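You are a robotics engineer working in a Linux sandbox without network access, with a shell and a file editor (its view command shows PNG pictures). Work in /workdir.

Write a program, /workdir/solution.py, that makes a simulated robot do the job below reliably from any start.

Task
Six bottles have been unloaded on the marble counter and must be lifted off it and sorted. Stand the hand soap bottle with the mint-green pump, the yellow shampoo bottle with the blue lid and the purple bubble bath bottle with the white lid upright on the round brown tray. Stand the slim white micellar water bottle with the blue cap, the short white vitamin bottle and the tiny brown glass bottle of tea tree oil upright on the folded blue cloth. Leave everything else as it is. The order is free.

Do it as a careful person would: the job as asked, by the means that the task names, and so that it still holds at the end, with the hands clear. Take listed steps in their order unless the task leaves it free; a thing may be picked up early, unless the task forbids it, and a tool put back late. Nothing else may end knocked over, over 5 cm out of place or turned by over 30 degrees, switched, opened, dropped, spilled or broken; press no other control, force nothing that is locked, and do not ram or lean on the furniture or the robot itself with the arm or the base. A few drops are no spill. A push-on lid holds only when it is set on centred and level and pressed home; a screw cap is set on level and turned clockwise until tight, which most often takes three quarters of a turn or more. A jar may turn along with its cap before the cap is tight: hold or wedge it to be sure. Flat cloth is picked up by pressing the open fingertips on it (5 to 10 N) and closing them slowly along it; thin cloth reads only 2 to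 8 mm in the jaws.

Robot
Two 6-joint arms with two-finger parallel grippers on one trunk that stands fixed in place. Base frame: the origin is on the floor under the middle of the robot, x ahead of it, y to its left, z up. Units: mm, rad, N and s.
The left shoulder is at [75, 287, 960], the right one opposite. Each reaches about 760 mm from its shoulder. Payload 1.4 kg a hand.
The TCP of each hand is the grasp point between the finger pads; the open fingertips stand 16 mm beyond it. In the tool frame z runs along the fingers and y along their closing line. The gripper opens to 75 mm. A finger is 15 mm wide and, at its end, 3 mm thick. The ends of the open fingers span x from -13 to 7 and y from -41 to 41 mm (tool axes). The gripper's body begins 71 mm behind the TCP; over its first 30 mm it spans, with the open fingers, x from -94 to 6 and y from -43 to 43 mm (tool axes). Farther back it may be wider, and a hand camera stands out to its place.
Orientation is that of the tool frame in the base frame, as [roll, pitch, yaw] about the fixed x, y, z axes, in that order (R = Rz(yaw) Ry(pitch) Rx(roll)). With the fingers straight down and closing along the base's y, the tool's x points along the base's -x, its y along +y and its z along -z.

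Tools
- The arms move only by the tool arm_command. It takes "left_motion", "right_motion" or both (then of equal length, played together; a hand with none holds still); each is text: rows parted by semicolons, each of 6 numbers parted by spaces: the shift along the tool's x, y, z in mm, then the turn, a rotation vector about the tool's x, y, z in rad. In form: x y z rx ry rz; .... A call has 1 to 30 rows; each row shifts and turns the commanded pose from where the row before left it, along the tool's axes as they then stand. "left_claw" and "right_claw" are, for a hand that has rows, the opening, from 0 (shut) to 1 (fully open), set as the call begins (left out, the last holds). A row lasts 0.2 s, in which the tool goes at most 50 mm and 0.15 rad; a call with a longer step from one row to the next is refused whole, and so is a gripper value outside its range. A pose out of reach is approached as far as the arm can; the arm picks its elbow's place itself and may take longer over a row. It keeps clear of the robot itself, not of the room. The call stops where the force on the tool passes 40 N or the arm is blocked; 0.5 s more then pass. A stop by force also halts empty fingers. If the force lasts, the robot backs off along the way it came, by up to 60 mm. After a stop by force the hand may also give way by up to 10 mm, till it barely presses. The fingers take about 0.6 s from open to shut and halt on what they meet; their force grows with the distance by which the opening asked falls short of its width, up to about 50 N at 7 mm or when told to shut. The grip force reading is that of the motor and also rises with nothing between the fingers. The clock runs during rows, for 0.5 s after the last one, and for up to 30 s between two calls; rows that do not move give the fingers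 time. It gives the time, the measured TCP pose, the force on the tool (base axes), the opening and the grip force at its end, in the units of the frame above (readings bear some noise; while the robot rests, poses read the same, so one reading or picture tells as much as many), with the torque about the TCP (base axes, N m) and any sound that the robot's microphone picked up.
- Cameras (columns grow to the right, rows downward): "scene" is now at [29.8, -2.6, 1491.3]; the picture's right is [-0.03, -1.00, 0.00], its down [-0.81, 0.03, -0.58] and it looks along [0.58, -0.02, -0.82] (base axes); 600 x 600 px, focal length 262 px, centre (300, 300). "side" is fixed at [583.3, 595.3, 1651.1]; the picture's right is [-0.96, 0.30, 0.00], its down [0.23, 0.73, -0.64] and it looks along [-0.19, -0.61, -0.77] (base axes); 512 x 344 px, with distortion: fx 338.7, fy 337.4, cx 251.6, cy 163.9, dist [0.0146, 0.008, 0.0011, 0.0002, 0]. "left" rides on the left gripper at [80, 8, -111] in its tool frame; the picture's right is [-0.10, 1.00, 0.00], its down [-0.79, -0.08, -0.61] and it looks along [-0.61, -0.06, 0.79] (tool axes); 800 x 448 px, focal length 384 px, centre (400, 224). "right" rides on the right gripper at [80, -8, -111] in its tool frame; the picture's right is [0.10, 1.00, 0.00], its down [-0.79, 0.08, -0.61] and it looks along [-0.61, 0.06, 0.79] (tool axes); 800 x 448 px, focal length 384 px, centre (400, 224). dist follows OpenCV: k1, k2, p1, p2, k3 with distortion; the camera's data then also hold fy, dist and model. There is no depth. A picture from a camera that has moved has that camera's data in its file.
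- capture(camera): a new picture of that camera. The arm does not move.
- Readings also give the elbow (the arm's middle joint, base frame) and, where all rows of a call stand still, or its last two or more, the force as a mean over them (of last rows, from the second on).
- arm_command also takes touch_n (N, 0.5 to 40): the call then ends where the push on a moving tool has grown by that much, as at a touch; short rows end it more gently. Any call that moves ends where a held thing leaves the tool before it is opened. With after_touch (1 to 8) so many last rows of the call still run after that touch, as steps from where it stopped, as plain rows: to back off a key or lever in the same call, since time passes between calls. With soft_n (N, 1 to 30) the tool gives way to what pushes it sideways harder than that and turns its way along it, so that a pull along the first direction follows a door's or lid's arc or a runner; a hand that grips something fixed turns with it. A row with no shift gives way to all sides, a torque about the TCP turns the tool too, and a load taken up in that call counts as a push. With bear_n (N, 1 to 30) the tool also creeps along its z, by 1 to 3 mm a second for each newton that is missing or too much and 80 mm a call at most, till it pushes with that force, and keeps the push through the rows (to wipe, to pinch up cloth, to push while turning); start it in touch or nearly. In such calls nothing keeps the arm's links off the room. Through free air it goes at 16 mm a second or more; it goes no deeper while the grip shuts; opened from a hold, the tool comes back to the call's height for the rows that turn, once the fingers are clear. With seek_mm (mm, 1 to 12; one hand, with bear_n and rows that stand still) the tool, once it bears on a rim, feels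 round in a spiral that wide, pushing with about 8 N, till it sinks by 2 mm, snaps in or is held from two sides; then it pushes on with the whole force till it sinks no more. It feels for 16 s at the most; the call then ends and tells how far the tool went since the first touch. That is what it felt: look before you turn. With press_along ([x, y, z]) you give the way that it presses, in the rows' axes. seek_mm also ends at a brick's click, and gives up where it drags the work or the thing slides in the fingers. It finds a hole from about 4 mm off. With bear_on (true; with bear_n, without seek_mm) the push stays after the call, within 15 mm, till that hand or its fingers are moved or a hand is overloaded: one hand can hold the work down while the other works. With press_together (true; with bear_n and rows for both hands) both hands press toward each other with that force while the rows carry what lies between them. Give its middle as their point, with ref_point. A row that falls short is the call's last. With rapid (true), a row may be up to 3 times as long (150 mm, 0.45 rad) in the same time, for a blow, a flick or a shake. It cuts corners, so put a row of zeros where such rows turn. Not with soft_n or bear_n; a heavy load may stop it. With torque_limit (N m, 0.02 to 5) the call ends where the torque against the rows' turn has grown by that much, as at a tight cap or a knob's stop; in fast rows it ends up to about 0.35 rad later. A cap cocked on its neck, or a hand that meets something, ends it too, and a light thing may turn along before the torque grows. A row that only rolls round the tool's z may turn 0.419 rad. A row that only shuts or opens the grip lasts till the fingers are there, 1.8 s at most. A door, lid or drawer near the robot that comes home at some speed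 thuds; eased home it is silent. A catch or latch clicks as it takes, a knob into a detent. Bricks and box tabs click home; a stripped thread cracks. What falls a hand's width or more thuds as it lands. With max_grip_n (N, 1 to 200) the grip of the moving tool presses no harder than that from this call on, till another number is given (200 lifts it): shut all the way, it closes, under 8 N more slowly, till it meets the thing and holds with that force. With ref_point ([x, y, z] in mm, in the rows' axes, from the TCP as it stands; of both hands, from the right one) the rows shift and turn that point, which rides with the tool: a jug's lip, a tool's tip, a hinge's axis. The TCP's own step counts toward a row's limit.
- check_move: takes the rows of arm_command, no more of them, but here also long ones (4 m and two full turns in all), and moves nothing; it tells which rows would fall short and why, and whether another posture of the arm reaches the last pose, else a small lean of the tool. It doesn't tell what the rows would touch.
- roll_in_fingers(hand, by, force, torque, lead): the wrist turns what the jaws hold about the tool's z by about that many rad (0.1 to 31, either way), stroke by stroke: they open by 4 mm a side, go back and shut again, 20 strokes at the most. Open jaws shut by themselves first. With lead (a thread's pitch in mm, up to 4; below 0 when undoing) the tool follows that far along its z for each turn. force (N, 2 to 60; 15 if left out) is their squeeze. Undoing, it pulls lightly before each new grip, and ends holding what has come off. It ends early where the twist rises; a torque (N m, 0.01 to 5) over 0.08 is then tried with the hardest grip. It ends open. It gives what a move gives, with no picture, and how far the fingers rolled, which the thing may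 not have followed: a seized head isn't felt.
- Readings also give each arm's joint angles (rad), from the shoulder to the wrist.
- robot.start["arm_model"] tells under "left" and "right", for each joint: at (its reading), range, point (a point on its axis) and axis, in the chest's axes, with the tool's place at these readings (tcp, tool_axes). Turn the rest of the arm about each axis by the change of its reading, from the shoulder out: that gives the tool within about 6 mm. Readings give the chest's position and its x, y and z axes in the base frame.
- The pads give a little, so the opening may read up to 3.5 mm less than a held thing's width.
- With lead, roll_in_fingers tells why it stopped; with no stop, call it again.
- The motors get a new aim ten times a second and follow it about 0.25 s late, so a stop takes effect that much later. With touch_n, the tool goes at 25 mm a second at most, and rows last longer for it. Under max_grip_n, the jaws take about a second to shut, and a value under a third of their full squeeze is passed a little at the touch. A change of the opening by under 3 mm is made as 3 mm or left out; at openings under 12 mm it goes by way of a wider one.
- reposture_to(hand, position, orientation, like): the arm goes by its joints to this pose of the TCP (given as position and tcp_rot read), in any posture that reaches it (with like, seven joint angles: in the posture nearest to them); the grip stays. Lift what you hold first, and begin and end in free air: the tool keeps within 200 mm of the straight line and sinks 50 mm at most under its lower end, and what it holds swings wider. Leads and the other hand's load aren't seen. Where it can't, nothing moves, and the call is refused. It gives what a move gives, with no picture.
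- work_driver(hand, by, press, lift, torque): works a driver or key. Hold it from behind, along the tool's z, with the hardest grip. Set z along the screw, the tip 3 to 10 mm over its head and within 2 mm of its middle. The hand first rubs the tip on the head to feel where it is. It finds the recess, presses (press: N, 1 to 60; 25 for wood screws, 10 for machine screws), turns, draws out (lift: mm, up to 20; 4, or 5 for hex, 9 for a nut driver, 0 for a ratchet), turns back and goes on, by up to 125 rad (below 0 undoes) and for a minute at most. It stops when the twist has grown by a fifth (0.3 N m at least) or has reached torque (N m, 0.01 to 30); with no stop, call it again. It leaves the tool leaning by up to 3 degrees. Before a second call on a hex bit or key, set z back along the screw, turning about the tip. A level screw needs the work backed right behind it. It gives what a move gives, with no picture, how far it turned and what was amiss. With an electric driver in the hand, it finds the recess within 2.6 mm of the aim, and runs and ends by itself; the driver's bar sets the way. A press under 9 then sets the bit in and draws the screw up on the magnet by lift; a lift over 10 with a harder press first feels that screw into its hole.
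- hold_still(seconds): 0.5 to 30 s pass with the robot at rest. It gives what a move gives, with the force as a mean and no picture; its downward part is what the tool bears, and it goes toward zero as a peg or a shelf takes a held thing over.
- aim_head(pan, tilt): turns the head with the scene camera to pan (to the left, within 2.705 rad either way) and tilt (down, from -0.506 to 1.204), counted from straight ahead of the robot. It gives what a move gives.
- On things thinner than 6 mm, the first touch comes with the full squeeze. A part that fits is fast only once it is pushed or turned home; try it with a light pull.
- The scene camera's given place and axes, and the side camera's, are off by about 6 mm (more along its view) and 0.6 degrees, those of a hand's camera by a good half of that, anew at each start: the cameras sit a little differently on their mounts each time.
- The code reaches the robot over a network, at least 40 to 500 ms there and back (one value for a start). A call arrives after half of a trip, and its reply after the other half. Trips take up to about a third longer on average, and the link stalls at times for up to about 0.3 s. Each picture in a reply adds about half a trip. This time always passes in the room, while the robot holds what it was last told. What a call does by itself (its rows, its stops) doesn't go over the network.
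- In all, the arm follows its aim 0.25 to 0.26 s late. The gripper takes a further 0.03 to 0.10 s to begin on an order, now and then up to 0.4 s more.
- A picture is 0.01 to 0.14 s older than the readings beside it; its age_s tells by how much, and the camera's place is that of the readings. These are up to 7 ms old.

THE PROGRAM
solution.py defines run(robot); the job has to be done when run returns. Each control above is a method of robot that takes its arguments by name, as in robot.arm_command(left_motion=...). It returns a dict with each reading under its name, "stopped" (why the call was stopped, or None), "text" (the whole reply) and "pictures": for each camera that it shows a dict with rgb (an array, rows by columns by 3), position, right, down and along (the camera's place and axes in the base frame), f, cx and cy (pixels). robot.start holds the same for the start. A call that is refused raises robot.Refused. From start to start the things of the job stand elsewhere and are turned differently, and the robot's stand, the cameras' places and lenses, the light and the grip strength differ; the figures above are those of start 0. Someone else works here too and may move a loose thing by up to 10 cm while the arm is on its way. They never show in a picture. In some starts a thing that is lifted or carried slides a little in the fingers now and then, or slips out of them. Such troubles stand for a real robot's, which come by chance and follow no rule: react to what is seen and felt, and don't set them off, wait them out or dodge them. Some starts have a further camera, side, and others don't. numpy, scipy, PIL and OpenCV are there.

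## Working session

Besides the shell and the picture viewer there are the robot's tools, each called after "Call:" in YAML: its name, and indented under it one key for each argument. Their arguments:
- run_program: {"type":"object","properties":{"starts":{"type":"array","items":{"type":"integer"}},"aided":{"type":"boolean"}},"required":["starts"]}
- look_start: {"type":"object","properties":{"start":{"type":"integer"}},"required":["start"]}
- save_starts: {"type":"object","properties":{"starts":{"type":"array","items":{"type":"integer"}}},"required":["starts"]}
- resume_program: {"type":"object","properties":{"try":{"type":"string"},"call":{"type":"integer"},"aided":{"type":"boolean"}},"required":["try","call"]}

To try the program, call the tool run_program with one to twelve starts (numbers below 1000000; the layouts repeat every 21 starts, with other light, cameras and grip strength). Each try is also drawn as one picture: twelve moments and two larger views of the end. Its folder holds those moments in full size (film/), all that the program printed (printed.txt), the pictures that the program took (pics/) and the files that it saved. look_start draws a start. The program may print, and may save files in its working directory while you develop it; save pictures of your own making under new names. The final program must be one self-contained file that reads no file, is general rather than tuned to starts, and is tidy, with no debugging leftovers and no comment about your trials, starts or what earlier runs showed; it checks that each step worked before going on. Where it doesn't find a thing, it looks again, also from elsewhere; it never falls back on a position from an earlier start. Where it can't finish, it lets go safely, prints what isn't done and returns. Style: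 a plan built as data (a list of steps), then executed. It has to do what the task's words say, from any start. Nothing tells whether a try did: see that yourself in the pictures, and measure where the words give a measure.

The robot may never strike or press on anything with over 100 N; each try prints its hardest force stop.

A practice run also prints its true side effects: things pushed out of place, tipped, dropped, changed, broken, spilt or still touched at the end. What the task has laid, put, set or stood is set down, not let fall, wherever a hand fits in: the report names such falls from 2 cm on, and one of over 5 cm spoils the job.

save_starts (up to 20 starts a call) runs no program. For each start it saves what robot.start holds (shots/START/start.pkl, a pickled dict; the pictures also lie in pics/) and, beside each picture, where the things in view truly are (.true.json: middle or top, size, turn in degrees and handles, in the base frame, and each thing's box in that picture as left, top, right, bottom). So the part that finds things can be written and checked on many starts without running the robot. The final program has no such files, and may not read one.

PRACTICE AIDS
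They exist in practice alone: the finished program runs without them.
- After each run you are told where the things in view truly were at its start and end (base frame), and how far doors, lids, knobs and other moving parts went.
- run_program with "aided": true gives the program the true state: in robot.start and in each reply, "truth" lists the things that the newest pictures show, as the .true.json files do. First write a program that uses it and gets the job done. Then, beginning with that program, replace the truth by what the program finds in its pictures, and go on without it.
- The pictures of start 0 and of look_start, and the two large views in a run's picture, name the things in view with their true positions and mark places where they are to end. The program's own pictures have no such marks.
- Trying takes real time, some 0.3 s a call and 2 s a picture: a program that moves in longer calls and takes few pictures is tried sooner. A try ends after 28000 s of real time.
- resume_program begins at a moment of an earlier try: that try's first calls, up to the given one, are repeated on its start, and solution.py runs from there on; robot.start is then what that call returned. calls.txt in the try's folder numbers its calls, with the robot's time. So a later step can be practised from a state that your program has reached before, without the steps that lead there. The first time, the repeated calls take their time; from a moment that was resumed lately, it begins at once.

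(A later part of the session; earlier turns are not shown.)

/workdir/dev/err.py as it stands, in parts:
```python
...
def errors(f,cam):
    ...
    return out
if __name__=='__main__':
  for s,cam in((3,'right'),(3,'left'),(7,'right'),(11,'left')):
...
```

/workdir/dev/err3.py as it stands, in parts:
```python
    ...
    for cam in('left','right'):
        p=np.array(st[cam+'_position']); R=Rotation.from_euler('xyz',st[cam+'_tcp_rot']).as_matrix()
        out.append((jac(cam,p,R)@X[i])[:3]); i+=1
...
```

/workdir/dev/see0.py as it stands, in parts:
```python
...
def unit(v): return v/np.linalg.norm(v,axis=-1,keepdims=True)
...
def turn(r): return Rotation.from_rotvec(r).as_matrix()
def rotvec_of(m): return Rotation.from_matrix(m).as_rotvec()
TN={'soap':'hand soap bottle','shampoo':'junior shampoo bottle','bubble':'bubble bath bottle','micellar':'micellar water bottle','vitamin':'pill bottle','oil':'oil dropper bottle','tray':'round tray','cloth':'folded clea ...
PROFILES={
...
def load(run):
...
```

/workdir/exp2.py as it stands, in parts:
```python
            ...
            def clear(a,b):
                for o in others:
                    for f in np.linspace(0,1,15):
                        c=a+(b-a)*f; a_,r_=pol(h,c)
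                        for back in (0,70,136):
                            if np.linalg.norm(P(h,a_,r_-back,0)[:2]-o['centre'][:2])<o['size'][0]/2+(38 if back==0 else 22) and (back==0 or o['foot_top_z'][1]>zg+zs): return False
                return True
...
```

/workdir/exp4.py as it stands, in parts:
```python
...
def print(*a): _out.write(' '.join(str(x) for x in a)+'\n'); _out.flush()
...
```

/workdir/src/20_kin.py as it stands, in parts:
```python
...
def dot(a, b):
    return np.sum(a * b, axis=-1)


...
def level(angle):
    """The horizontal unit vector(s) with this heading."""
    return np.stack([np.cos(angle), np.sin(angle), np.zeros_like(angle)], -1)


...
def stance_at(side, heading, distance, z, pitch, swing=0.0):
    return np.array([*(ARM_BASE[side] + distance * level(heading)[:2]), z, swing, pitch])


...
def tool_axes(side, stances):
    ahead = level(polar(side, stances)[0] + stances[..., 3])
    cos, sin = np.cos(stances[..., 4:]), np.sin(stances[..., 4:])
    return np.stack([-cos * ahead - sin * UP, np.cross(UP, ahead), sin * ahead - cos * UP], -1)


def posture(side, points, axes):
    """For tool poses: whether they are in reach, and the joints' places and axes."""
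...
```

View /workdir/v/a.png

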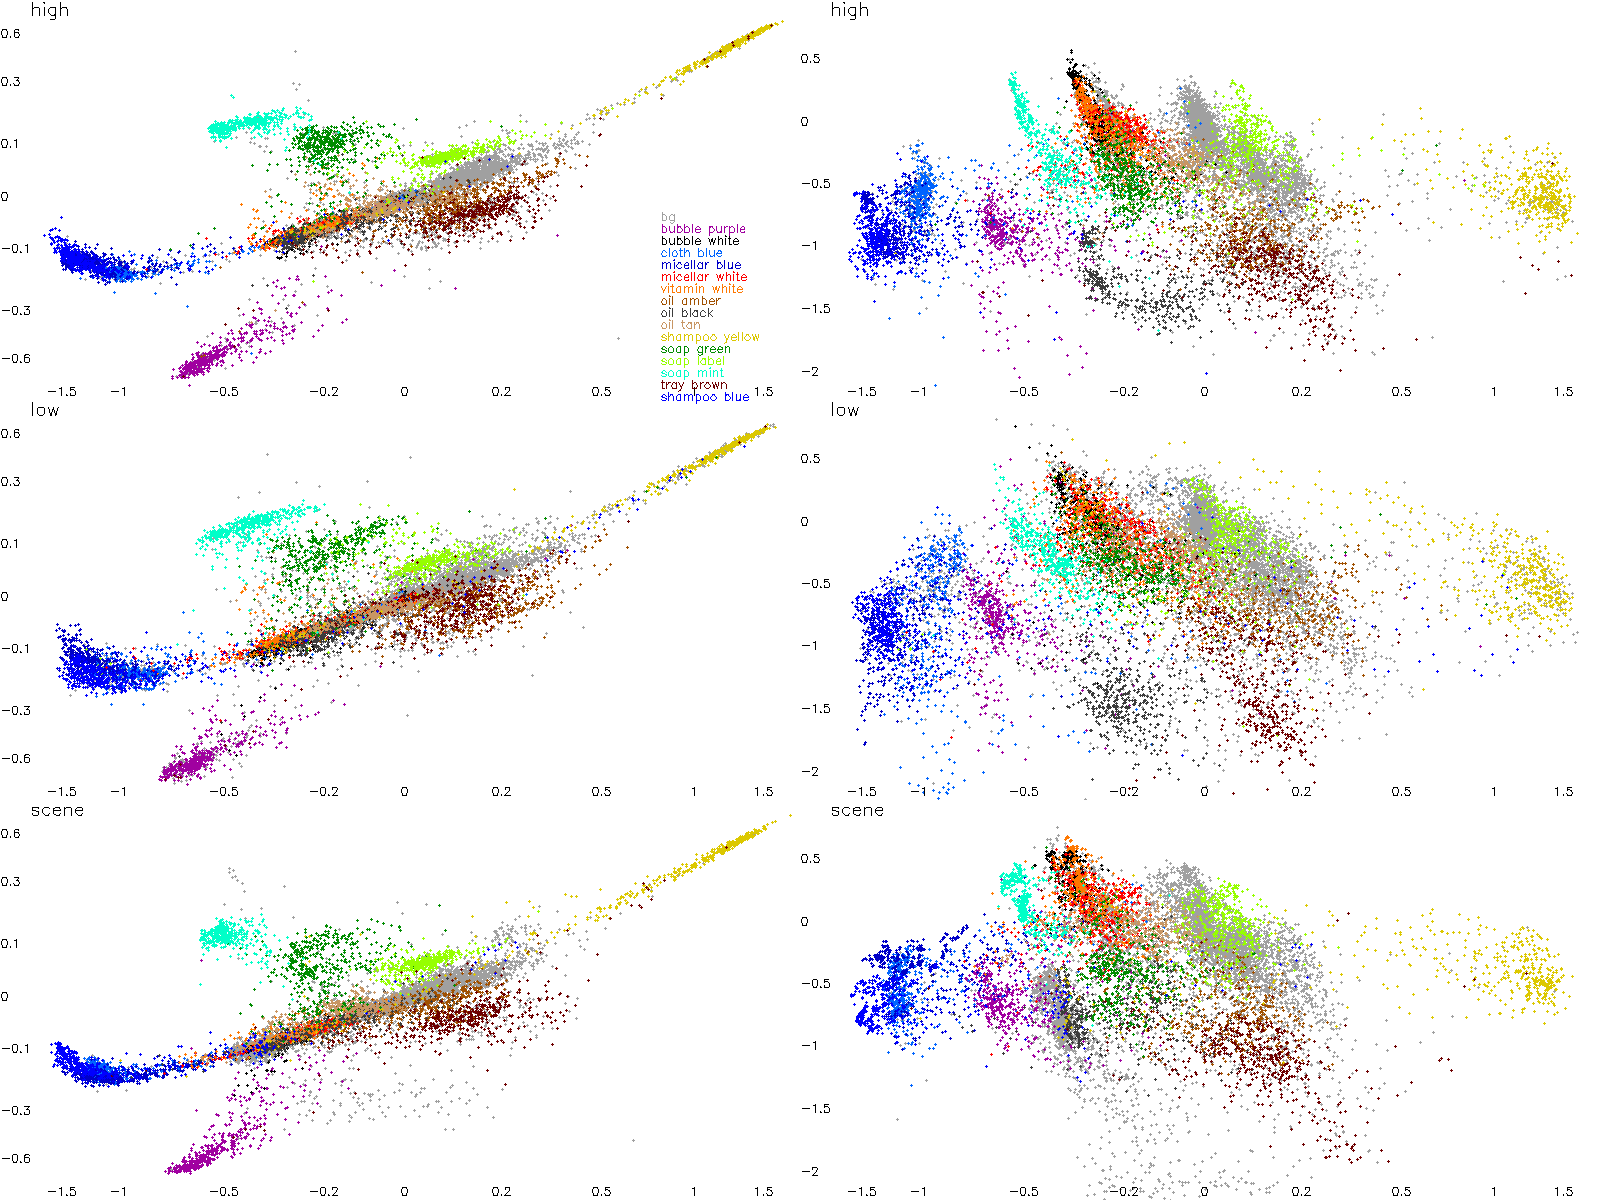

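```bash
cd /workdir && python3 - <<'E'
import pickle,numpy as np
np.set_printoptions(precision=2,suppress=True,linewidth=200)
A,refs=pickle.load(open('/workdir/dev/col.pkl','rb'))
def st(x): m=np.median(x,0); return m,(np.percentile(x,90,0)-np.percentile(x,10,0))/2.56
for n in sorted({k[0] for k in A}):
    out=[]
    for kind in('high','low','scene'):
        a=A[n,kind]; f=a[:,:3]-a[:,3:6]; g=np.stack([f[:,0],f[:,1]+.2*f[:,0],f[:,2]-.26*f[:,1]],1); out+=st(g)
    print(n.ljust(15),*out)
E
```

```text
bg              [-0.23  0.   -0.  ] [0.41 0.12 0.02] [-0.24  0.   -0.  ] [0.4  0.18 0.03] [-0.24 -0.02 -0.  ] [0.45 0.22 0.01]
bubble plab     [-0.36 -0.24 -0.02] [0.42 0.22 0.18] [-0.18 -0.29 -0.02] [0.44 0.21 0.19] [-0.22 -0.33 -0.06] [0.38 0.21 0.17]
bubble purple   [-0.86 -0.67 -0.43] [0.23 0.13 0.12] [-0.73 -0.69 -0.44] [0.33 0.14 0.14] [-0.6  -0.63 -0.41] [0.23 0.13 0.15]
bubble white    [ 0.02 -0.22 -0.  ] [0.25 0.03 0.01] [ 0.06 -0.23 -0.01] [0.26 0.05 0.01] [ 0.32 -0.22 -0.  ] [0.16 0.03 0.01]
cloth blue      [-0.55 -1.02  0.08] [0.23 0.3  0.04] [-0.58 -0.93  0.06] [0.57 0.31 0.05] [-0.45 -1.14  0.12] [0.21 0.29 0.06]
micellar blue   [-0.81 -1.3   0.17] [0.18 0.21 0.06] [-0.83 -1.31  0.17] [0.3  0.23 0.08] [-0.3  -1.    0.07] [0.2  0.26 0.05]
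micellar white  [-0.04 -0.19 -0.  ] [0.18 0.06 0.01] [-0.07 -0.19 -0.01] [0.25 0.1  0.01] [ 0.16 -0.21 -0.  ] [0.21 0.07 0.01]
oil amber       [-0.88 -0.07 -0.04] [0.21 0.12 0.02] [-0.67  0.02 -0.04] [0.22 0.14 0.03] [-0.73 -0.08 -0.02] [0.25 0.11 0.02]
oil black       [-1.28 -0.41 -0.01] [0.24 0.1  0.02] [-1.39 -0.44 -0.02] [0.28 0.08 0.02] [-0.72 -0.38 -0.01] [0.21 0.12 0.01]
oil tan         [-0.34 -0.1  -0.01] [0.18 0.08 0.02] [-0.27 -0.1  -0.01] [0.19 0.09 0.02] [-0.05 -0.13  0.01] [0.13 0.11 0.02]
shampoo blue    [-0.92 -1.4   0.19] [0.19 0.21 0.07] [-0.79 -1.23  0.12] [0.23 0.45 0.08] [-0.67 -1.31  0.17] [0.15 0.4  0.1 ]
shampoo yellow  [-0.54  1.24  0.21] [0.22 0.38 0.08] [-0.38  1.13  0.18] [0.31 0.46 0.09] [-0.38  1.12  0.17] [0.22 0.56 0.09]
shampoo ylab    [-0.4   0.41  0.04] [0.41 0.62 0.1 ] [-0.31  0.01  0.  ] [0.45 0.63 0.1 ] [-0.04 -0.01  0.01] [0.31 0.48 0.06]
soap green      [-0.44 -0.24  0.15] [0.2  0.05 0.04] [-0.31 -0.22  0.13] [0.19 0.07 0.05] [-0.37 -0.25  0.11] [0.27 0.08 0.05]
soap label      [-0.2   0.07  0.05] [0.26 0.08 0.01] [-0.15  0.04  0.05] [0.31 0.1  0.03] [-0.01  0.06  0.05] [0.22 0.06 0.01]
soap mint       [-0.19 -0.42  0.26] [0.29 0.04 0.02] [-0.25 -0.41  0.25] [0.24 0.05 0.02] [ 0.17 -0.41  0.25] [0.17 0.04 0.03]
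soap white      [ 0.   -0.19 -0.02] [0.21 0.04 0.01] [ 0.08 -0.2  -0.02] [0.25 0.05 0.01] [ 0.19 -0.21 -0.01] [0.17 0.08 0.08]
tray brown      [-1.16 -0.07 -0.06] [0.25 0.09 0.03] [-1.27 -0.14 -0.04] [0.39 0.07 0.03] [-1.05 -0.08 -0.07] [0.26 0.11 0.03]
vitamin white   [-0.08 -0.22 -0.  ] [0.23 0.05 0.01] [-0.09 -0.22 -0.  ] [0.29 0.09 0.01] [ 0.28 -0.21 -0.  ] [0.23 0.04 0.01]
```

```bash
cd /workdir && cp -r src src_old && cat > src/10_things.py <<'E'
# --------------------------------------------------------------------------
# The things of the job (mm, N, rad)
#
# A profile lists rings from the foot up: height, half width, half depth and
# the colour from that ring on.
# --------------------------------------------------------------------------

COUNTER_Z = 800.0
UP = np.array([0.0, 0.0, 1.0])


@dataclass(frozen=True)
class Bottle:
    name: str
    side: str           # the arm that carries it
    goal: str
    weight: float
    grip_z: float
    grip_width: float
    min_pitch: float    # of the hand, for the palm to pass the bottle's top
    profile: tuple
    spout: float = 0.0  # reach of a nozzle from the axis

    @property
    def height(self):
        return self.profile[-1][0]

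    @property
    def radius(self):
        return max(self.spout, *(ring[1] for ring in self.profile))


BOTTLES = {b.name: b for b in (
    Bottle('shampoo', 'right', 'tray', 3.4, 188, 39, 50, (
        (0, 33, 19, 'yellow white'), (6, 37.5, 23, 'yellow white'), (120, 37.3, 22.5, 'yellow'),
        (141, 37, 22, 'yellow'), (150, 34, 20.5, 'yellow'), (175, 17.3, 17.3, 'yellow'), (177.5, 17.3, 17.3, 'blue'),
        (178, 19.7, 19.7, 'blue'), (203, 19.7, 19.7, 'blue'), (205, 18, 18, 'blue'))),
    Bottle('bubble', 'right', 'tray', 2.8, 170, 38, 50, (
        (0, 28.5, 18, 'purple'), (6, 33.3, 21.7, 'purple'), (20, 33.5, 22, 'purple white'),
        (40, 33.5, 22, 'purple white'), (70, 30.2, 20, 'purple white'), (95, 33.5, 22, 'purple'),
        (118, 33.3, 21.3, 'purple'), (130, 30, 19.5, 'purple'), (158, 16.2, 16.2, 'purple'), (160, 16.2, 16.2, 'white'),
        (160.5, 19.2, 19.2, 'white'), (184, 19.2, 19.2, 'white'), (186, 17.5, 17.5, 'white'))),
    Bottle('soap', 'right', 'tray', 3.2, 86, 64, 66, (
        (0, 28, 28, 'straw'), (5, 32.2, 32.2, 'straw'), (82, 32.2, 32.2, 'green'), (100, 32, 32, 'green'),
        (111, 28, 28, 'green'), (122, 19.5, 19.5, 'white'), (123, 21.2, 21.2, 'white'), (142, 21.2, 21.2, 'white'),
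        (147, 18, 18, 'white'), (149, 6.5, 6.5, 'white'), (164.5, 6.5, 6.5, 'mint'), (165, 12, 12, 'mint'),
        (180, 12, 12, 'mint'), (184, 16, 16, 'mint'), (191, 16, 16, 'mint'), (193, 12, 12, 'mint')), spout=37),
    Bottle('micellar', 'left', 'cloth', 1.7, 62, 48, 48, (
        (0, 20.5, 20.5, 'white'), (4, 24.2, 24.2, 'white'), (88, 24.2, 24.2, 'white'), (94, 22, 22, 'white'),
        (111, 11.2, 11.2, 'white'), (117.7, 11.2, 11.2, 'blue'), (118.2, 13.3, 13.3, 'blue'),
        (134, 13.3, 13.3, 'blue'), (136, 11.5, 11.5, 'blue'))),
    Bottle('oil', 'left', 'cloth', 0.6, 32, 32, 42, (
        (0, 14, 14, 'amber'), (3, 16, 16, 'tan'), (40, 16, 16, 'amber'), (46, 15, 15, 'amber'),
        (56, 9.7, 9.7, 'amber'), (65, 9.5, 9.5, 'black'), (65.5, 11.4, 11.4, 'black'), (81, 11.4, 11.4, 'black'),
        (82.6, 10, 10, 'black'))),
    Bottle('vitamin', 'left', 'cloth', 1.8, 46, 52, 46, (
        (0, 22.5, 22.5, 'white'), (4, 26.2, 26.2, 'white'), (60, 26, 26, 'white'), (66, 24.3, 24.3, 'white'),
        (74, 19, 19, 'white'), (80.7, 19, 19, 'white'), (81.2, 21.5, 21.5, 'white'), (97, 21.5, 21.5, 'white'),
        (99, 19.5, 19.5, 'white'))),
)}


@dataclass(frozen=True)
class Goal:
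    name: str
    floor: float        # height of the surface that the bottles stand on
    radius: float       # of the circle round its outline
    spread: float       # distance of the three standing places from its middle
    profile: tuple
    squareness: float   # 2 for a round outline, more for a square one

    @property
    def height(self):
        return self.profile[-1][0]


GOALS = {g.name: g for g in (
    Goal('tray', 4, 139, 60, ((0, 128, 128, 'brown'), (22, 139, 139, 'brown'), (24, 138, 138, 'brown')), 2),
    Goal('cloth', 20, 112, 46, ((0, 77, 80, 'blue'), (20, 77, 80, 'blue')), 24),
)}

# Mean and spread of tone, warmth and greenness, counted from the marble's.
COLOURS = {
    'marble': ((-0.15, 0.0, 0.0), (0.35, 0.075, 0.017)),
    'white': ((0.0, -0.21, -0.005), (0.33, 0.075, 0.017)),
    'black': ((-1.3, -0.42, -0.015), (0.35, 0.10, 0.025)),
    'brown': ((-1.2, -0.10, -0.055), (0.32, 0.10, 0.03)),
    'amber': ((-0.8, -0.03, -0.035), (0.25, 0.14, 0.03)),
    'tan': ((-0.3, -0.12, -0.005), (0.25, 0.09, 0.025)),
    'blue': ((-0.7, -1.15, 0.13), (0.4, 0.25, 0.07)),
    'purple': ((-0.75, -0.67, -0.42), (0.35, 0.15, 0.12)),
    'yellow': ((-0.45, 1.2, 0.2), (0.32, 0.32, 0.08)),
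    'straw': ((-0.15, 0.05, 0.053), (0.32, 0.09, 0.018)),
    'green': ((-0.37, -0.23, 0.13), (0.27, 0.08, 0.05)),
    'mint': ((-0.12, -0.41, 0.25), (0.33, 0.07, 0.04)),
}


E
cat > src/25_shape.py <<'E'
# --------------------------------------------------------------------------
# Shapes. A pose is a pair: the middle of the foot, and the axes as columns.
# --------------------------------------------------------------------------

def moved(pose, twist):
    """A pose shifted by twist[:3] and turned about its own point by twist[3:]."""
    return pose[0] + twist[:3], turn(twist[3:]) @ pose[1]


def twist_between(a, b):
    return np.concatenate([b[0] - a[0], rotvec_of(b[1] @ a[1].T)])


def composed(frame, pose):
    return frame[0] + frame[1] @ pose[0], frame[1] @ pose[1]


def relative(frame, pose):
    return (pose[0] - frame[0]) @ frame[1], frame[1].T @ pose[1]


class Shape:
    """The facets of a profile, and what an eye sees of them (in the shape's own frame)."""

    def __init__(self, profile, squareness=2, sides=64):
        lid = (profile[-1][0] + 0.01, 0.01, 0.01)
        rings, colours = [], []
        for low, high in zip(profile, (*profile[1:], lid)):
            count = int(np.ceil(max(high[0] - low[0], abs(high[1] - low[1]) / 3) / 5))
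            rings += list(np.linspace(low[:3], high[:3], count, endpoint=False))
            colours += [low[3]] * count
        self.rings, self.colours, self.squareness = np.array([*rings, lid]), np.array(colours), squareness
        section = level(np.linspace(0, 2 * np.pi, sides + 1))
        section /= np.linalg.norm(section, squareness, axis=1, keepdims=True)
        corners = self.rings[:, None, [1, 2, 0]] * (section + UP)
        self.corners = corners
        self.middles = (corners[:-1, :-1] + corners[1:, :-1] + corners[:-1, 1:] + corners[1:, 1:]) / 4
        self.areas = np.cross(corners[:-1, 1:] - corners[1:, :-1], corners[1:, 1:] - corners[:-1, :-1]) / 2
        self.height, self.radius = lid[0], np.linalg.norm(corners[..., :2], axis=-1).max()
        is_round = squareness == 2 and profile[1][1] == profile[1][2]
        self.yaws = [0.0] if is_round else np.linspace(0, np.pi if squareness == 2 else np.pi / 2, 4, endpoint=False)

    def hides(self, points, eye):
        """Whether the shape lies between these points and the eye."""
        rays = unit(eye - points)
        flat = np.maximum(np.linalg.norm(rays[:, :2], axis=1), 1e-3)
        nearest = -dot(points[:, :2], rays[:, :2]) / flat ** 2
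        first = np.maximum(nearest - self.radius / flat, 1.0)
        last = np.minimum.reduce([nearest + self.radius / flat, np.linalg.norm(eye - points, axis=1),
                                  np.where(rays[:, 2] > 1e-3, (self.height - points[:, 2]) / (rays[:, 2] + 1e-9), 1e4)])
        probes = points[:, None] + rays[:, None] * np.linspace(first, last, 20, axis=1)[..., None]
        halves = np.stack([np.interp(probes[..., 2], self.rings[:, 0], self.rings[:, i], 0, 0) for i in (1, 2)], -1)
        inside = np.linalg.norm(probes[..., :2] / np.maximum(halves - 0.8, 1e-3), self.squareness, axis=-1) < 1
        return inside.any(1) & (last > first)

    def outline(self, eye):
        """The visible edges: their middles, their spans, the ways outward and the colours inside."""
        facing = dot(self.areas, eye - self.middles) > 0
        ring_a, side_a = np.nonzero(facing != np.roll(facing, 1, axis=1))
        ring_b, side_b = np.nonzero(facing != np.vstack([np.zeros_like(facing[:1]), facing[:-1]]))
        starts = np.concatenate([self.corners[ring_a, side_a], self.corners[ring_b, side_b]])
        spans = np.concatenate([self.corners[ring_a + 1, side_a], self.corners[ring_b, side_b + 1]]) - starts
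        ring = np.concatenate([ring_a, ring_b - ~facing[ring_b, side_b]])
        side = np.concatenate([side_a - ~facing[ring_a, side_a], side_b])
        points = starts + spans / 2
        outward = unit(np.cross(spans, eye - points))
        outward *= np.sign(dot(outward, points - self.middles[ring, side]))[:, None]
        seen = ~self.hides(points, eye)
        return points[seen], spans[seen], outward[seen], self.colours[ring[seen]]

    def patches(self, eye, count=18):
        """Points spread over the visible faces: points, colours, and weights that favour small parts."""
        shown = np.maximum(dot(self.areas, unit(eye - self.middles)) - 0.3 * np.linalg.norm(self.areas, axis=-1), 0)
        points, colours, weights = [], [], []
        for colour in np.unique(self.colours):
            summed = np.cumsum(shown * (self.colours == colour)[:, None])
            shares = (np.arange(count) + np.arange(1, count + 1) * 0.618 % 1) / count
            points.append(self.middles.reshape(-1, 3)[np.searchsorted(summed, shares * summed[-1])])
            colours += [colour] * count
            weights += [summed[-1] ** 0.3] * count
        points, colours, weights = np.concatenate(points), np.array(colours), np.array(weights)
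        seen = (weights > 0) & ~self.hides(points, eye)
        return points[seen], colours[seen], weights[seen] / max(weights[seen].sum(), 1e-9)

    def stencil(self, eye):
        """Points that should show a colour (weight above 0) and points just outside that should not."""
        inner, inner_colours, inner_weights = self.patches(eye)
        points, spans, outward, colours = self.outline(eye)
        outer = points + outward * max(6.0, 0.12 * self.radius)
        free = ~self.hides(outer + 400 * unit(outer - eye), eye)
        summed = np.cumsum(np.linalg.norm(spans, axis=1) * free)
        chosen = np.searchsorted(summed, np.linspace(0.01, 0.99, 36) * summed[-1])
        return (np.concatenate([inner, outer[chosen]]), np.concatenate([inner_colours, colours[chosen]]),
                np.concatenate([inner_weights, np.full(len(chosen), -0.8 / len(chosen))]))


SHAPES = {**{g.name: Shape(g.profile, g.squareness) for g in GOALS.values()},
          **{b.name: Shape(b.profile) for b in BOTTLES.values()}}


E
cat > src/26_view.py <<'E'
# --------------------------------------------------------------------------
# Finding a shape in a picture
# --------------------------------------------------------------------------

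def sample(image, pixels):
    """An image's values at these (fractional) pixels; 0 outside."""
    flat = pixels.reshape(-1, 2).astype(np.float32)
    block = np.concatenate([flat, np.zeros((512 - len(flat) % 512, 2), np.float32)]).reshape(-1, 512, 2)
    values = cv2.remap(image, block, None, cv2.INTER_LINEAR, borderMode=cv2.BORDER_CONSTANT)
    return values.reshape(-1, *image.shape[2:])[:len(flat)].reshape(*pixels.shape[:-1], *image.shape[2:])


def camera_pose(picture):
    axes = np.stack([picture['right'], picture['down'], picture['along']], axis=1)
    return np.array(picture['position'], float), Rotation.from_matrix(axes).as_matrix()


@dataclass
class Sighting:
    """A shape fitted to a picture."""
    pose: tuple
    firmness: np.ndarray    # information matrix of the pose's twist, from the picture alone
    pull: np.ndarray        # the matching information vector, counted from the expected pose
    share: float            # of the outline that is in view
    edge: float             # how much of that lies on edges in the picture
    colour: float           # how well the colours inside agree

    @property
    def match(self):
        return self.edge * self.colour


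class View:
    """A picture, with the pose of its camera."""

    def __init__(self, picture, pose):
        self.pose = pose
        self.focal, self.centre = picture['f'], np.array([picture['cx'], picture['cy']]) - 0.5
        self.image = cv2.GaussianBlur(np.asarray(picture['rgb'], np.float32), (0, 0), 0.8)
        self.free = np.ones(self.image.shape[:2], np.float32)
        self.blockers = {}      # name: pose, of the bottles that may hide others
        self.tints = {}
        red, green, blue = np.moveaxis(np.log(self.image + 10), -1, 0)
        self.hues = np.stack([(red + green + blue) / 3, red - blue, green - (red + blue) / 2], -1)

    def project(self, points):
        local = (points - self.pose[0]) @ self.pose[1]
        return self.centre + self.focal * local[..., :2] / np.maximum(local[..., 2:], 1.0)

    def cover(self, parts):
        """Leave out the convex parts of the robot that have these corners."""
        mask = np.zeros(self.free.shape, np.uint8)
        for corners in parts:
            cv2.fillConvexPoly(mask, cv2.convexHull(self.project(corners).astype(np.int32)), 1)
        self.free = 1 - cv2.dilate(mask, np.ones((9, 9), np.uint8)).astype(np.float32)

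    def background(self):
        """The hue of the marble, which fills most of the brighter half of any picture."""
        hues = self.hues[::4, ::4][self.free[::4, ::4] > 0]
        return np.median(hues[hues[:, 0] >= np.median(hues[:, 0])], axis=0)

    def balance(self, background):
        hues = self.hues - background.astype(np.float32)
        self.hues = hues @ np.array([[1, 0.2, 0], [0, 1, -0.26], [0, 0, 1]], np.float32)

    def tint(self, colour):
        """For each pixel, the chance that it shows this colour (or one of several)."""
        def density(name):
            mean, spread = np.array(COLOURS[name], np.float32)
            return (1 + (((self.hues - mean) / spread) ** 2).sum(-1) / 8) ** -5.5 / spread.prod()

        if colour not in self.tints:
            own = sum(density(name) for name in colour.split())
            self.tints[colour] = own / (own + density('marble') + 4) * self.free
        return self.tints[colour]

    def tints_at(self, colours, pixels):
        values = np.zeros(pixels.shape[:-1], np.float32)
        for colour in np.unique(colours):
            values[colours == colour] = sample(self.tint(colour), pixels[colours == colour])
        return values

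    def eye_for(self, pose):
        return (self.pose[0] - pose[0]) @ pose[1]

    def visible(self, points, name):
        pixels = self.project(points)
        border = np.minimum(pixels, self.free.shape[::-1] - pixels).min(-1)
        seen = (border > 4) & (sample(self.free, pixels) > 0.99) & ((points - self.pose[0]) @ self.pose[1][:, 2] > 40)
        for other, pose in self.blockers.items():
            if other != name and seen.any():
                seen[seen] = ~SHAPES[other].hides((points[seen] - pose[0]) @ pose[1], self.eye_for(pose))
        return seen

    def scan(self, name, pose, shifts):
        """How well the colours agree with the shape at this pose, for each of some shifts."""
        points, colours, weights = SHAPES[name].stencil(self.eye_for(pose))
        points = (points @ pose[1].T + pose[0])[:, None] + shifts
        return weights @ self.tints_at(colours, self.project(points))

    def contour(self, name, pose):
        """The visible outline: points, pixels, normals, lengths, colours, and the share in view."""
        points, spans, outward, colours = SHAPES[name].outline(self.eye_for(pose))
        points, spans, outward = points @ pose[1].T + pose[0], spans @ pose[1].T, outward @ pose[1].T
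        pixels = self.project(points)
        along = self.project(points + spans / 2) - self.project(points - spans / 2) + 1e-6
        normals = unit(along)[:, ::-1] * [1, -1]
        normals *= np.sign(dot(normals, self.project(points + outward) - pixels))[:, None]
        seen, sizes = self.visible(points, name), np.linalg.norm(spans, axis=1)
        lengths = np.linalg.norm(along, axis=1)
        return points[seen], pixels[seen], normals[seen], lengths[seen], colours[seen], sizes[seen].sum() / sizes.sum()

    def edges(self, pixels, normals, reach, per_pixel=1):
        """Offsets along the normals, and from 0 to 1 how much of an edge lies at each."""
        offsets = np.arange(-(reach + 1) * per_pixel, (reach + 1) * per_pixel + 1) / per_pixel
        line, along = pixels[:, None] + offsets[:, None] * normals[:, None], normals[:, None, ::-1] * [1, -1]
        values = sum(sample(self.image, line + aside * along) for aside in (-2, 0, 2)) / 3
        outer, inner = values[:, 2 * per_pixel:], values[:, :-2 * per_pixel]
        step = (outer - inner) / ((outer + inner).mean(-1, keepdims=True) / 2 + 25)
        strength = np.sqrt(step.mean(-1) ** 2 + 9 * step.var(-1))
        peak = cv2.dilate(strength, np.ones((1, 4 * per_pixel + 1), np.uint8)) + 1e-6
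        return offsets[per_pixel:-per_pixel], (strength / peak) ** 4 * peak ** 2 / (peak ** 2 + 0.06 ** 2)

    def fit(self, name, start, expected, doubt):
        """Draw the outline onto the picture's edges, given the expected pose and its covariance."""
        prior, pose = np.linalg.inv(doubt), start
        scale = self.focal / np.linalg.norm(start[0] + start[1][:, 2] * SHAPES[name].height / 2 - self.pose[0])
        for blur in np.geomspace(np.clip(2.5 * scale, 1.5, 6), 0.8, 8):
            points, pixels, normals, lengths, colours, share = self.contour(name, pose)
            if lengths.sum() < 25:
                return None
            per_pixel = 1 if blur > 1.6 else 2
            offsets, strength = self.edges(pixels, normals, int(2.5 * blur) + 1, per_pixel)
            inside, outside = (self.tints_at(colours, pixels[:, None] + (offsets + d)[:, None] * normals[:, None])
                               for d in (-2.5, 2.5))
            strength *= 0.35 + 0.65 * np.clip(inside - 0.7 * outside, 0, 1)
            odds = strength * np.exp(-0.5 * (offsets / blur) ** 2) / per_pixel
            total = odds.sum(1) + 1e-9
            weights = total / (total + 0.2) * lengths / 8 / max(blur, 1) ** 2
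            local = (points - self.pose[0]) @ self.pose[1]
            slopes = np.column_stack([normals, -dot(normals, local[:, :2] / local[:, 2:])]) * self.focal / local[:, 2:]
            slopes = slopes @ self.pose[1].T
            rows = np.hstack([slopes, np.cross(points - pose[0], slopes)])
            firmness = rows.T @ (weights[:, None] * rows)
            off = twist_between(expected, pose)
            pull = rows.T @ (weights * (odds @ offsets) / total) + firmness @ off
            pose = moved(expected, np.linalg.solve(firmness + prior, pull))
        edge = lengths @ self.edges(pixels, normals, 1)[1].max(1) / lengths.sum()
        return Sighting(pose, firmness, pull, share, edge, self.colour_match(name, pose))

    def colour_match(self, name, pose):
        points, colours, weights = SHAPES[name].patches(self.eye_for(pose), 40)
        points = points @ pose[1].T + pose[0]
        weights = weights * self.visible(points, name)
        return weights @ self.tints_at(colours, self.project(points)) / (weights.sum() + 0.02)


E
cat > src/27_world.py <<'E'
# --------------------------------------------------------------------------
# What is known of the room and of the robot's own errors
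# --------------------------------------------------------------------------

# A hand's error: six joint offsets, a fixed shift, and a twist that differs from pose to pose.
HAND_DOUBT = np.array([*np.radians([0.6, 0.4, 0.6, 3.0, 2.0, 3.0]), 2, 2, 2, 1.5, 1.5, 1.5, *np.radians([0.3] * 3)])
SCENE_DOUBT = np.array([7, 7, 7, *np.radians([0.7] * 3)])
ZEROED_AT = stance_at('left', 0.0, 350, 1030, 0.0)      # where the joint offsets shift the tool least
FINGER_EDGE = np.array([(2.0, 17, -25), (2.8, 8.1, -5.3), (5.6, 3.2, 15.2), (5.6, 0, 15.2), (-6.4, 0, 13.6),
                        (-42, 0, -38.5)])
SEARCH_X, SEARCH_Y = (330, 790), (-550, 590)


def joint_effects(side, pose):
    """The tool's twist for a unit turn of each joint."""
    _, pivots, hinges = posture(side, *pose)
    return np.vstack([np.cross(hinges, pose[0] - pivots).T, hinges.T])


def hand_error_map(side, pose):
    """The matrix that takes a hand's error parameters to its twist at this pose."""
    joints = joint_effects(side, pose)
    joints[:3] -= joint_effects('left', (ZEROED_AT[:3], tool_axes('left', ZEROED_AT)))[:3]
    return np.hstack([joints, np.eye(6, 3), np.eye(6)])


def hand_parts(side, opening):
    """Corners of the parts of a hand that its own camera sees, in the tool frame."""
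    finger = np.array([*FINGER_EDGE[1:], (1, 32, -54), (-52, 0, -62), (-40, 32, -66)]) + [0, opening / 2, 0]
    slide = np.array([(x, opening / 2 + y, z) for x, z in ((-2, -58), (4, -80)) for y in (-34, 35)])
    rail = np.array([(x, y, z) for x, z in ((-14, -62), (10, -85)) for y in (-45, 45)])
    return [finger, finger * [1, -1, 1], slide * [1, 1 if side == 'left' else -1, 1], rail]


def find_mount(pictures, mount, opening):
    """A hand camera's pose in the tool frame, corrected by where the pictures show the open fingers."""
    view = View(pictures[0], mount)
    tone = np.mean([View(picture, mount).hues[..., 0] for picture in pictures], axis=0)
    pieces = [np.linspace(a, b, n + 2)[1:-1] for a, b, n in zip(FINGER_EDGE, FINGER_EDGE[1:], (5, 8, 3, 5, 12))]
    spans = np.concatenate([np.gradient(piece, axis=0) for piece in pieces])
    points = np.concatenate(pieces) + [0, opening / 2, 0]
    points, spans = np.concatenate([points, points * [1, -1, 1]]), np.concatenate([spans, spans * [-1, 1, -1]])
    normals = unit(view.project(points + 0.01 * spans) - view.project(points))[:, ::-1] * [-1, 1]
    shift, grid = np.zeros(3), np.array(list(itertools.product(range(-6, 7), repeat=3))) * [1, 1, 1.6] @ mount[1].T
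    for step, width in ((1.3, 4), (0.45, 2), (0.15, 1)):
        shifts = shift + step * grid
        pixels = view.project(points - shifts[:, None])
        contrast = np.tanh(2.5 * (sample(tone, pixels + width * normals) - sample(tone, pixels - width * normals)))
        shift = shifts[contrast.mean(1).argmax()]
    return mount[0] + shift, mount[1]


def grid_of(xs, ys, zs=(0.0,)):
    return np.array(list(itertools.product(xs, ys, zs)), float)


class World:
    """A Kalman filter over the things' poses and the errors of the hands and the scene camera."""

    def __init__(self):
        doubts = {'left': HAND_DOUBT, 'right': HAND_DOUBT, 'scene': SCENE_DOUBT, **{n: np.ones(6) for n in SHAPES}}
        ends = np.cumsum([len(d) for d in doubts.values()])
        self.block = {name: np.arange(end - len(d), end) for (name, d), end in zip(doubts.items(), ends)}
        self.cov = np.diag(np.concatenate(list(doubts.values())) ** 2)
        self.errors = {camera: np.zeros(len(doubts[camera])) for camera in ('left', 'right', 'scene')}
        self.poses = {}         # of the things that stand somewhere
        self.missed = set()     # things that were not where they were last seen
        self.seen = {}          # the sightings in the newest picture
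        self.backgrounds = {camera: [] for camera in self.errors}

    def foot(self, name):
        return self.poses[name][0]

    def true_pose(self, side, read):
        return moved(read, hand_error_map(side, read) @ self.errors[side])

    def loosen(self, indices, spread):
        self.cov[indices], self.cov[:, indices] = 0, 0
        self.cov[indices, indices] = np.square(spread)

    def floor_at(self, points):
        """The height of what a bottle would stand on at these places."""
        floor = np.full(points.shape[:-1], COUNTER_Z)
        for goal in GOALS.values():
            if goal.name in self.poses:
                point, axes = self.poses[goal.name]
                local = ((points - point) @ axes)[..., :2] / goal.profile[0][1:3]
                floor = floor + goal.floor * (np.linalg.norm(local, goal.squareness, axis=-1) < 1)
        return floor

    def put(self, name, pose, spread):
        """Take a thing to stand about here, forgetting where it stood before."""
        floor = self.floor_at(pose[0]) if name in BOTTLES else COUNTER_Z
        self.poses[name] = np.array([*pose[0][:2], floor]), turn(np.arctan2(pose[1][1, 0], pose[1][0, 0]) * UP)
        soft = 3 if floor > COUNTER_Z + 10 else 1
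        self.loosen(self.block[name], [spread, spread, 0.5 * soft, 0.003 * soft, 0.003 * soft, 0.5])
        self.missed.discard(name)

    def observe(self, camera, picture, read, mount, opening=None, load=None):
        """Take in a picture. Its camera sits at mount on a frame with the read pose; load is (name, pose) in it."""
        if camera == 'scene':
            error_map = np.eye(6)
        else:
            error_map = hand_error_map(camera, read)
            self.errors[camera][9:] = 0
            self.loosen(self.block[camera][9:], HAND_DOUBT[9:])
        shot = Shot(self, camera, picture, read, mount, error_map)
        if opening is not None:
            shot.view.cover([corners @ shot.frame[1].T + shot.frame[0] for corners in hand_parts(camera, opening)])
        own = shot.view.background()
        self.backgrounds[camera].append(own)
        shot.view.balance(np.array([own[0], *np.median(self.backgrounds[camera], axis=0)[1:]]))
        shot.load, self.seen = load, {}
        for name in self.poses:
            drift = self.block[name][[0, 1, 5]]
            self.cov[drift, drift] += np.square([0.7, 0.7, 0.05])
        names = [name for name in SHAPES if load is None or name != load[0]]
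        for name in [name for name in names if name in self.poses and name not in self.missed]:
            shot.follow(name)
        for name in [name for name in names if name not in self.poses or name in self.missed]:
            shot.search(name)
        return shot

    def update(self, rows, firmness, pull):
        gain = self.cov @ rows.T @ np.linalg.inv(np.eye(6) + firmness @ rows @ self.cov @ rows.T)
        step = gain @ pull
        self.cov -= gain @ firmness @ rows @ self.cov
        self.cov = (self.cov + self.cov.T) / 2
        for camera in self.errors:
            self.errors[camera] += step[self.block[camera]]
        for name in self.poses:
            self.poses[name] = moved(self.poses[name], step[self.block[name]])


class Shot:
    """The work on one picture: follow the known things, search for the others, and tell the filter."""

    def __init__(self, world, camera, picture, read, mount, error_map):
        self.world, self.camera, self.read, self.mount, self.error_map = world, camera, read, mount, error_map
        self.view, self.load = View(picture, composed(self.frame, mount)), None

    @property
    def frame(self):
        return moved(self.read, self.error_map @ self.world.errors[self.camera])

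    def refresh(self):
        self.view.pose = composed(self.frame, self.mount)
        self.view.blockers = {n: p for n, p in self.world.poses.items() if n in BOTTLES and n not in self.world.missed}
        if self.load is not None:
            self.view.blockers[self.load[0]] = composed(self.frame, self.load[1])

    def rows(self, name, point):
        """How the filter's errors show in a thing's apparent twist."""
        lever = np.eye(6)
        lever[:3, 3:] = np.cross(np.eye(3), point - self.frame[0]).T
        rows = np.zeros((6, len(self.world.cov)))
        rows[:, self.world.block[name]] = np.eye(6)
        rows[:, self.world.block[self.camera]] = -lever @ self.error_map
        return rows

    def model_error(self, name, point):
        """Covariance of what the best fit is off by, because the shape is only nearly right."""
        ray = point - self.view.pose[0]
        rough = 5.0 if name == 'cloth' else 1.0
        error = np.diag(np.square([0.6, 0.6, 0.6, 0.006, 0.006, 0.03]))
        error[:3, :3] += np.outer(ray, ray) * 0.006 ** 2
        return error * rough ** 2

    def doubt(self, name):
        point = self.world.foot(name)
        rows = self.rows(name, point)
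        return rows @ self.world.cov @ rows.T + self.model_error(name, point)

    def fuse(self, name, sighting):
        point = self.world.foot(name)
        soften = np.linalg.inv(np.eye(6) + sighting.firmness @ self.model_error(name, point))
        self.world.update(self.rows(name, point), soften @ sighting.firmness, soften @ sighting.pull)
        self.world.seen[name] = sighting

    def best_fit(self, name, reach):
        """The best of the fits that start from the expected pose and from where the colours agree best."""
        expected, doubt = self.world.poses[name], self.doubt(name)
        steps = np.linspace(-1, 1, 11)
        shifts = grid_of(reach * steps, reach * steps, 2 * np.sqrt(doubt[2, 2]) * steps[::2])
        scores = self.view.scan(name, expected, shifts) - 0.03 * np.linalg.norm(shifts, axis=1) / reach
        starts = [expected, (expected[0] + shifts[scores.argmax()], expected[1])]
        fits = [self.view.fit(name, start, expected, 3 * doubt) for start in starts]
        return max(filter(None, fits), key=lambda s: s.match, default=None)

    def follow(self, name):
        self.refresh()
        world, expected = self.world, self.world.poses[name]
        share = self.view.contour(name, expected)[-1]
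        if share < 0.22:
            return
        doubt = self.doubt(name)
        sighting = self.best_fit(name, max(10.0, 2.5 * np.sqrt(doubt[0, 0] + doubt[1, 1])))
        LOG.append((name, 'follow', sighting))
        if sighting is not None and sighting.match > 0.4:
            off = twist_between(expected, sighting.pose)[:3]
            if off @ np.linalg.solve(doubt[:3, :3], off) < 20:
                return self.fuse(name, sighting)
        if not self.search(name, expected[0]) and share > 0.5 and self.camera != 'scene':
            world.missed.add(name)

    def candidates(self, name, around):
        """The few standing poses at which the colours agree best with a thing."""
        world, shape = self.world, SHAPES[name]
        step = 5.0 if name in BOTTLES else 10.0
        offsets = np.arange(step / 2 - 60, 60, step)
        found = []
        for middle in grid_of(np.arange(SEARCH_X[0] + 60, SEARCH_X[1], 120), np.arange(SEARCH_Y[0] + 60, SEARCH_Y[1], 120)):
            if around is not None and np.abs(middle - around)[:2].max() > 190:
                continue
            feet = middle + grid_of(offsets, offsets)
            feet[:, 2] = world.floor_at(feet) if name in BOTTLES else COUNTER_Z
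            for other, (point, _) in self.view.blockers.items():
                if name in BOTTLES and other != name:
                    feet = feet[np.linalg.norm(feet - point, axis=1) > 0.6 * (shape.radius + SHAPES[other].radius)]
            feet = feet[sample(self.view.free + 1, self.view.project(feet + shape.height / 2 * UP)) > 0]
            for yaw in shape.yaws if len(feet) else []:
                pose = feet.mean(0), turn(yaw * UP)
                scores = self.view.scan(name, pose, feet - pose[0])
                found += [(scores[i], feet[i], pose[1]) for i in np.argsort(-scores)[:40] if scores[i] > 0.15]
        chosen = []
        for score, foot, axes in sorted(found, key=lambda f: -f[0]):
            if len(chosen) < 4 and all(np.linalg.norm(foot - c[0]) > 18 or (axes != c[1]).any() for c in chosen):
                chosen.append((foot, axes))
        return chosen

    def search(self, name, around=None):
        """Look for a thing all over the counter, or around a place; tells whether it was found."""
        self.refresh()
        world, best = self.world, None
        before = dict(world.poses), set(world.missed), world.cov.copy()
        for pose in self.candidates(name, around):
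            world.put(name, pose, 25)
            sighting = self.best_fit(name, 10.0)
            LOG.append((name, 'search', sighting))
            if sighting is not None and sighting.share > 0.4 and sighting.match > max(0.5, best[1].match if best else 0):
                best = pose, sighting
        world.poses, world.missed, world.cov = before
        if best is not None:
            world.put(name, best[0], 25)
            self.fuse(name, best[1])
        return best is not None


E
cat > dev/replay.py <<'E'
import sys,glob,pickle,time,os
sys.path.insert(0,'/workdir')
for f in sorted(glob.glob('/workdir/src/[0-2]*.py')): exec(compile(open(f).read(),f,'exec'))
cv2.setNumThreads(1)
LOG=[]
np.set_printoptions(precision=1,suppress=True,linewidth=220)
TN={'soap':'hand soap bottle','shampoo':'junior shampoo bottle','bubble':'bubble bath bottle','micellar':'micellar water bottle','vitamin':'pill bottle','oil':'oil dropper bottle','tray':'round tray','cloth':'folded cleaning cloth'}
def draw(view,poses,k=1):
    im=cv2.resize((255*(view.image[...,::-1]/255.)**.7).astype(np.uint8),None,fx=k,fy=k,interpolation=cv2.INTER_CUBIC)
    for n,pose,col in poses:
        for p in view.contour(n,pose)[1]: cv2.circle(im,tuple(((p+.5)*k).astype(int)),1,col,-1)
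    cs,_=cv2.findContours(cv2.resize((view.free<.5).astype(np.uint8),None,fx=k,fy=k),cv2.RETR_LIST,cv2.CHAIN_APPROX_SIMPLE); cv2.drawContours(im,cs,-1,(0,255,0),1)
    return im
def pic(e): return dict(e['pic'],rgb=cv2.imread(e['file'])[...,::-1])
def replay(f,verbose=False,limit=99):
    E=[e for e in pickle.load(open(f,'rb')) if e['tag'].split()[0] not in('lift','over','carry')][:limit]
    E.insert(0,E.pop(3)); W=World(); mounts={}; rec=[]
    for cam in('left','right'):
        es=[e for e in E if e['cam']==cam and e['opening']>74][:3]
        if es: mounts[cam]=find_mount([pic(e) for e in es],relative(es[0]['tool'],camera_pose(es[0]['pic'])),es[0]['opening'])
    for e in E:
        t0=time.time(); LOG.clear(); cam=e['cam']; T={n:p for n,(p,t) in e['truth'].items()}
        if e['tag'].startswith('back'): n=e['tag'].split()[1]; W.put(n,moved(T[n],np.r_[np.random.normal(0,3,2),0,0,0,.1]),6)
        if cam=='scene': sh=W.observe(cam,pic(e),camera_pose(e['pic']),(np.zeros(3),np.eye(3)))
        else: sh=W.observe(cam,pic(e),e['tool'],mounts[cam],e['opening'])
        sh.refresh()
        err={n:W.foot(n)-T[n][0] for n in W.poses if n in T}
        rel=None; k=e['tag'].split()
        if k[0] in('pre','near') and k[1] in W.poses:
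            up=BOTTLES[k[1]].grip_z*UP; rel=(W.foot(k[1])+up-sh.view.pose[0])@sh.view.pose[1]-(T[k[1]][0]+up-e['fit']['eye'])@e['fit']['axes']
        for n,kind,s in LOG:
            if s is not None and n in T:
                up=SHAPES[n].height/2*UP; a=(s.pose[0]+up-sh.view.pose[0])@sh.view.pose[1]; b=(T[n][0]+up-e['fit']['eye'])@e['fit']['axes']
                rec.append((f,e['tag'],cam,n,kind,np.linalg.norm(a-b),s.share,s.edge,s.colour,e['file']))
        line='%-14s %-5s %.1fs '%(e['tag'],cam,time.time()-t0)+' '.join('%s%s%.0f'%(n[:3],'!' if n in W.missed else '=' if n in W.seen else '~',np.linalg.norm(err[n][:2])) if n in err else n[:3]+'?' for n in SHAPES)+(' rel %s'%rel if rel is not None else '')
        bad=W.missed or any(np.linalg.norm(x[:2])>(16 if len(rec)>40 else 30) for x in err.values()) or (k[0] in('pre','near') and (k[1] not in W.seen or np.linalg.norm(rel)>5))
        if verbose or bad: print(os.path.basename(f)[:-4],line,flush=True)
        cv2.imwrite('v/r/%s_%s.jpg'%(os.path.basename(f)[:-4],os.path.basename(e['file'])[:-4]),draw(sh.view,[(n,p,(0,0,255) if n in W.seen else (255,0,0)) for n,p in W.poses.items()]))
    return rec
if __name__=='__main__':
    os.makedirs('v/r',exist_ok=True)
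    for a in sys.argv[2:]:
        f=glob.glob('dev/fits/*_start%s.pkl'%a)[0]
        pickle.dump(replay(f,sys.argv[1]=='v'),open('dev/rec_%s.pkl'%a,'wb'))
E
export OMP_NUM_THREADS=1 OPENBLAS_NUM_THREADS=1; time python3 dev/replay.py v 7
```

```text
006_start7 clear          scene 4.9s tra=18 clo=18 sha? bub=17 soa=18 mic=19 oil=465 vit=17
006_start7 survey         left  3.1s tra=14 clo=12 sha? bub=13 soa=22 mic=10 oil~469 vit=8
006_start7 survey         left  1.2s tra=15 clo=6 sha? bub~8 soa~13 mic=3 oil~464 vit=4
006_start7 survey         right 3.9s tra=7 clo=41 sha=15 bub=11 soa=13 mic=50 oil=21 vit=188
006_start7 far bubble     right 2.8s tra=10 clo=26 sha=8 bub=8 soa=10 mic=7 oil=6 vit!185
006_start7 pre bubble     right 1.9s tra=10 clo=23 sha=4 bub=7 soa=5 mic=7 oil=6 vit!184 rel [ 1.2 -0.5  5.3]
006_start7 near bubble    right 1.3s tra=9 clo=22 sha=3 bub=7 soa=5 mic~7 oil=6 vit!184 rel [ 1.2 -0.1  2.8]
006_start7 back bubble    right 0.8s tra~8 clo=22 sha~3 bub=4 soa~4 mic~6 oil~6 vit!184
006_start7 far shampoo    right 1.1s tra=5 clo=19 sha=4 bub=6 soa=2 mic~5 oil~6 vit!184
006_start7 pre shampoo    right 0.7s tra=5 clo~19 sha=3 bub=5 soa~1 mic~6 oil~6 vit!184 rel [-0.  -0.5  3.5]
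006_start7 near shampoo   right 0.7s tra=5 clo~19 sha=2 bub=5 soa~1 mic~6 oil~6 vit!184 rel [ 0.2 -0.2  2.2]
006_start7 back shampoo   right 0.6s tra~4 clo~18 sha=2 bub=5 soa~1 mic~6 oil~6 vit!184
006_start7 far soap       right 0.9s tra=4 clo=18 sha=2 bub=4 soa=2 mic~6 oil~6 vit!184
006_start7 pre soap       right 1.1s tra=4 clo~18 sha=3 bub=4 soa=1 mic~6 oil~6 vit!184 rel [0.3 3.4 3.3]
006_start7 near soap      right 1.4s tra=6 clo~18 sha=2 bub~4 soa=1 mic~6 oil~6 vit!184 rel [-0.2 -0.   4.2]
006_start7 back soap      right 1.2s tra=4 clo=16 sha=2 bub=4 soa=6 mic~5 oil~5 vit!183
006_start7 clear          scene 1.5s tra=5 clo=9 sha=2 bub=4 soa=5 mic=2 oil=3 vit=9
006_start7 far oil        left  1.6s tra=3 clo=7 sha=38 bub=4 soa=5 mic~3 oil=3 vit~9
006_start7 pre oil        left  0.9s tra=4 clo=6 sha=31 bub=3 soa=5 mic~3 oil=4 vit~8 rel [-0.3  0.1  0.6]
006_start7 near oil       left  0.8s tra=4 clo=6 sha~31 bub=4 soa=6 mic~3 oil=3 vit~8 rel [ 0.1  0.7 -0.6]
006_start7 back oil       left  0.5s tra=4 clo=4 sha~31 bub=5 soa~6 mic~3 oil=2 vit~8
006_start7 far vitamin    left  1.7s tra=7 clo=4 sha=6 bub=4 soa=5 mic=4 oil=1 vit=5
006_start7 pre vitamin    left  0.6s tra=7 clo=4 sha~6 bub~4 soa=6 mic=4 oil~2 vit=5 rel [0.2 0.5 3.3]
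006_start7 near vitamin   left  1.0s tra=7 clo=4 sha~6 bub~4 soa~6 mic=3 oil~1 vit=4 rel [0.3 1.1 3.5]
006_start7 back vitamin   left  1.0s tra=6 clo=5 sha=9 bub=4 soa=8 mic~4 oil=0 vit=1
006_start7 far micellar   left  0.6s tra=4 clo=5 sha~9 bub=4 soa~7 mic=4 oil~0 vit=0
006_start7 pre micellar   left  0.6s tra=4 clo=5 sha~9 bub~4 soa~7 mic=4 oil=1 vit=1 rel [-0.3 -1.   0.6]
006_start7 near micellar  left  0.5s tra~4 clo=3 sha~9 bub~3 soa~7 mic=3 oil=1 vit=1 rel [-0.8 -0.8 -0.3]
006_start7 back micellar  left  1.0s tra=4 clo=3 sha=9 bub=4 soa=7 mic=1 oil=0 vit=1
006_start7 end            scene 1.6s tra=5 clo=2 sha=6 bub=4 soa=5 mic=2 oil~0 vit=1
real	0m42.961s
user	0m42.155s
sys	0m0.624s
```

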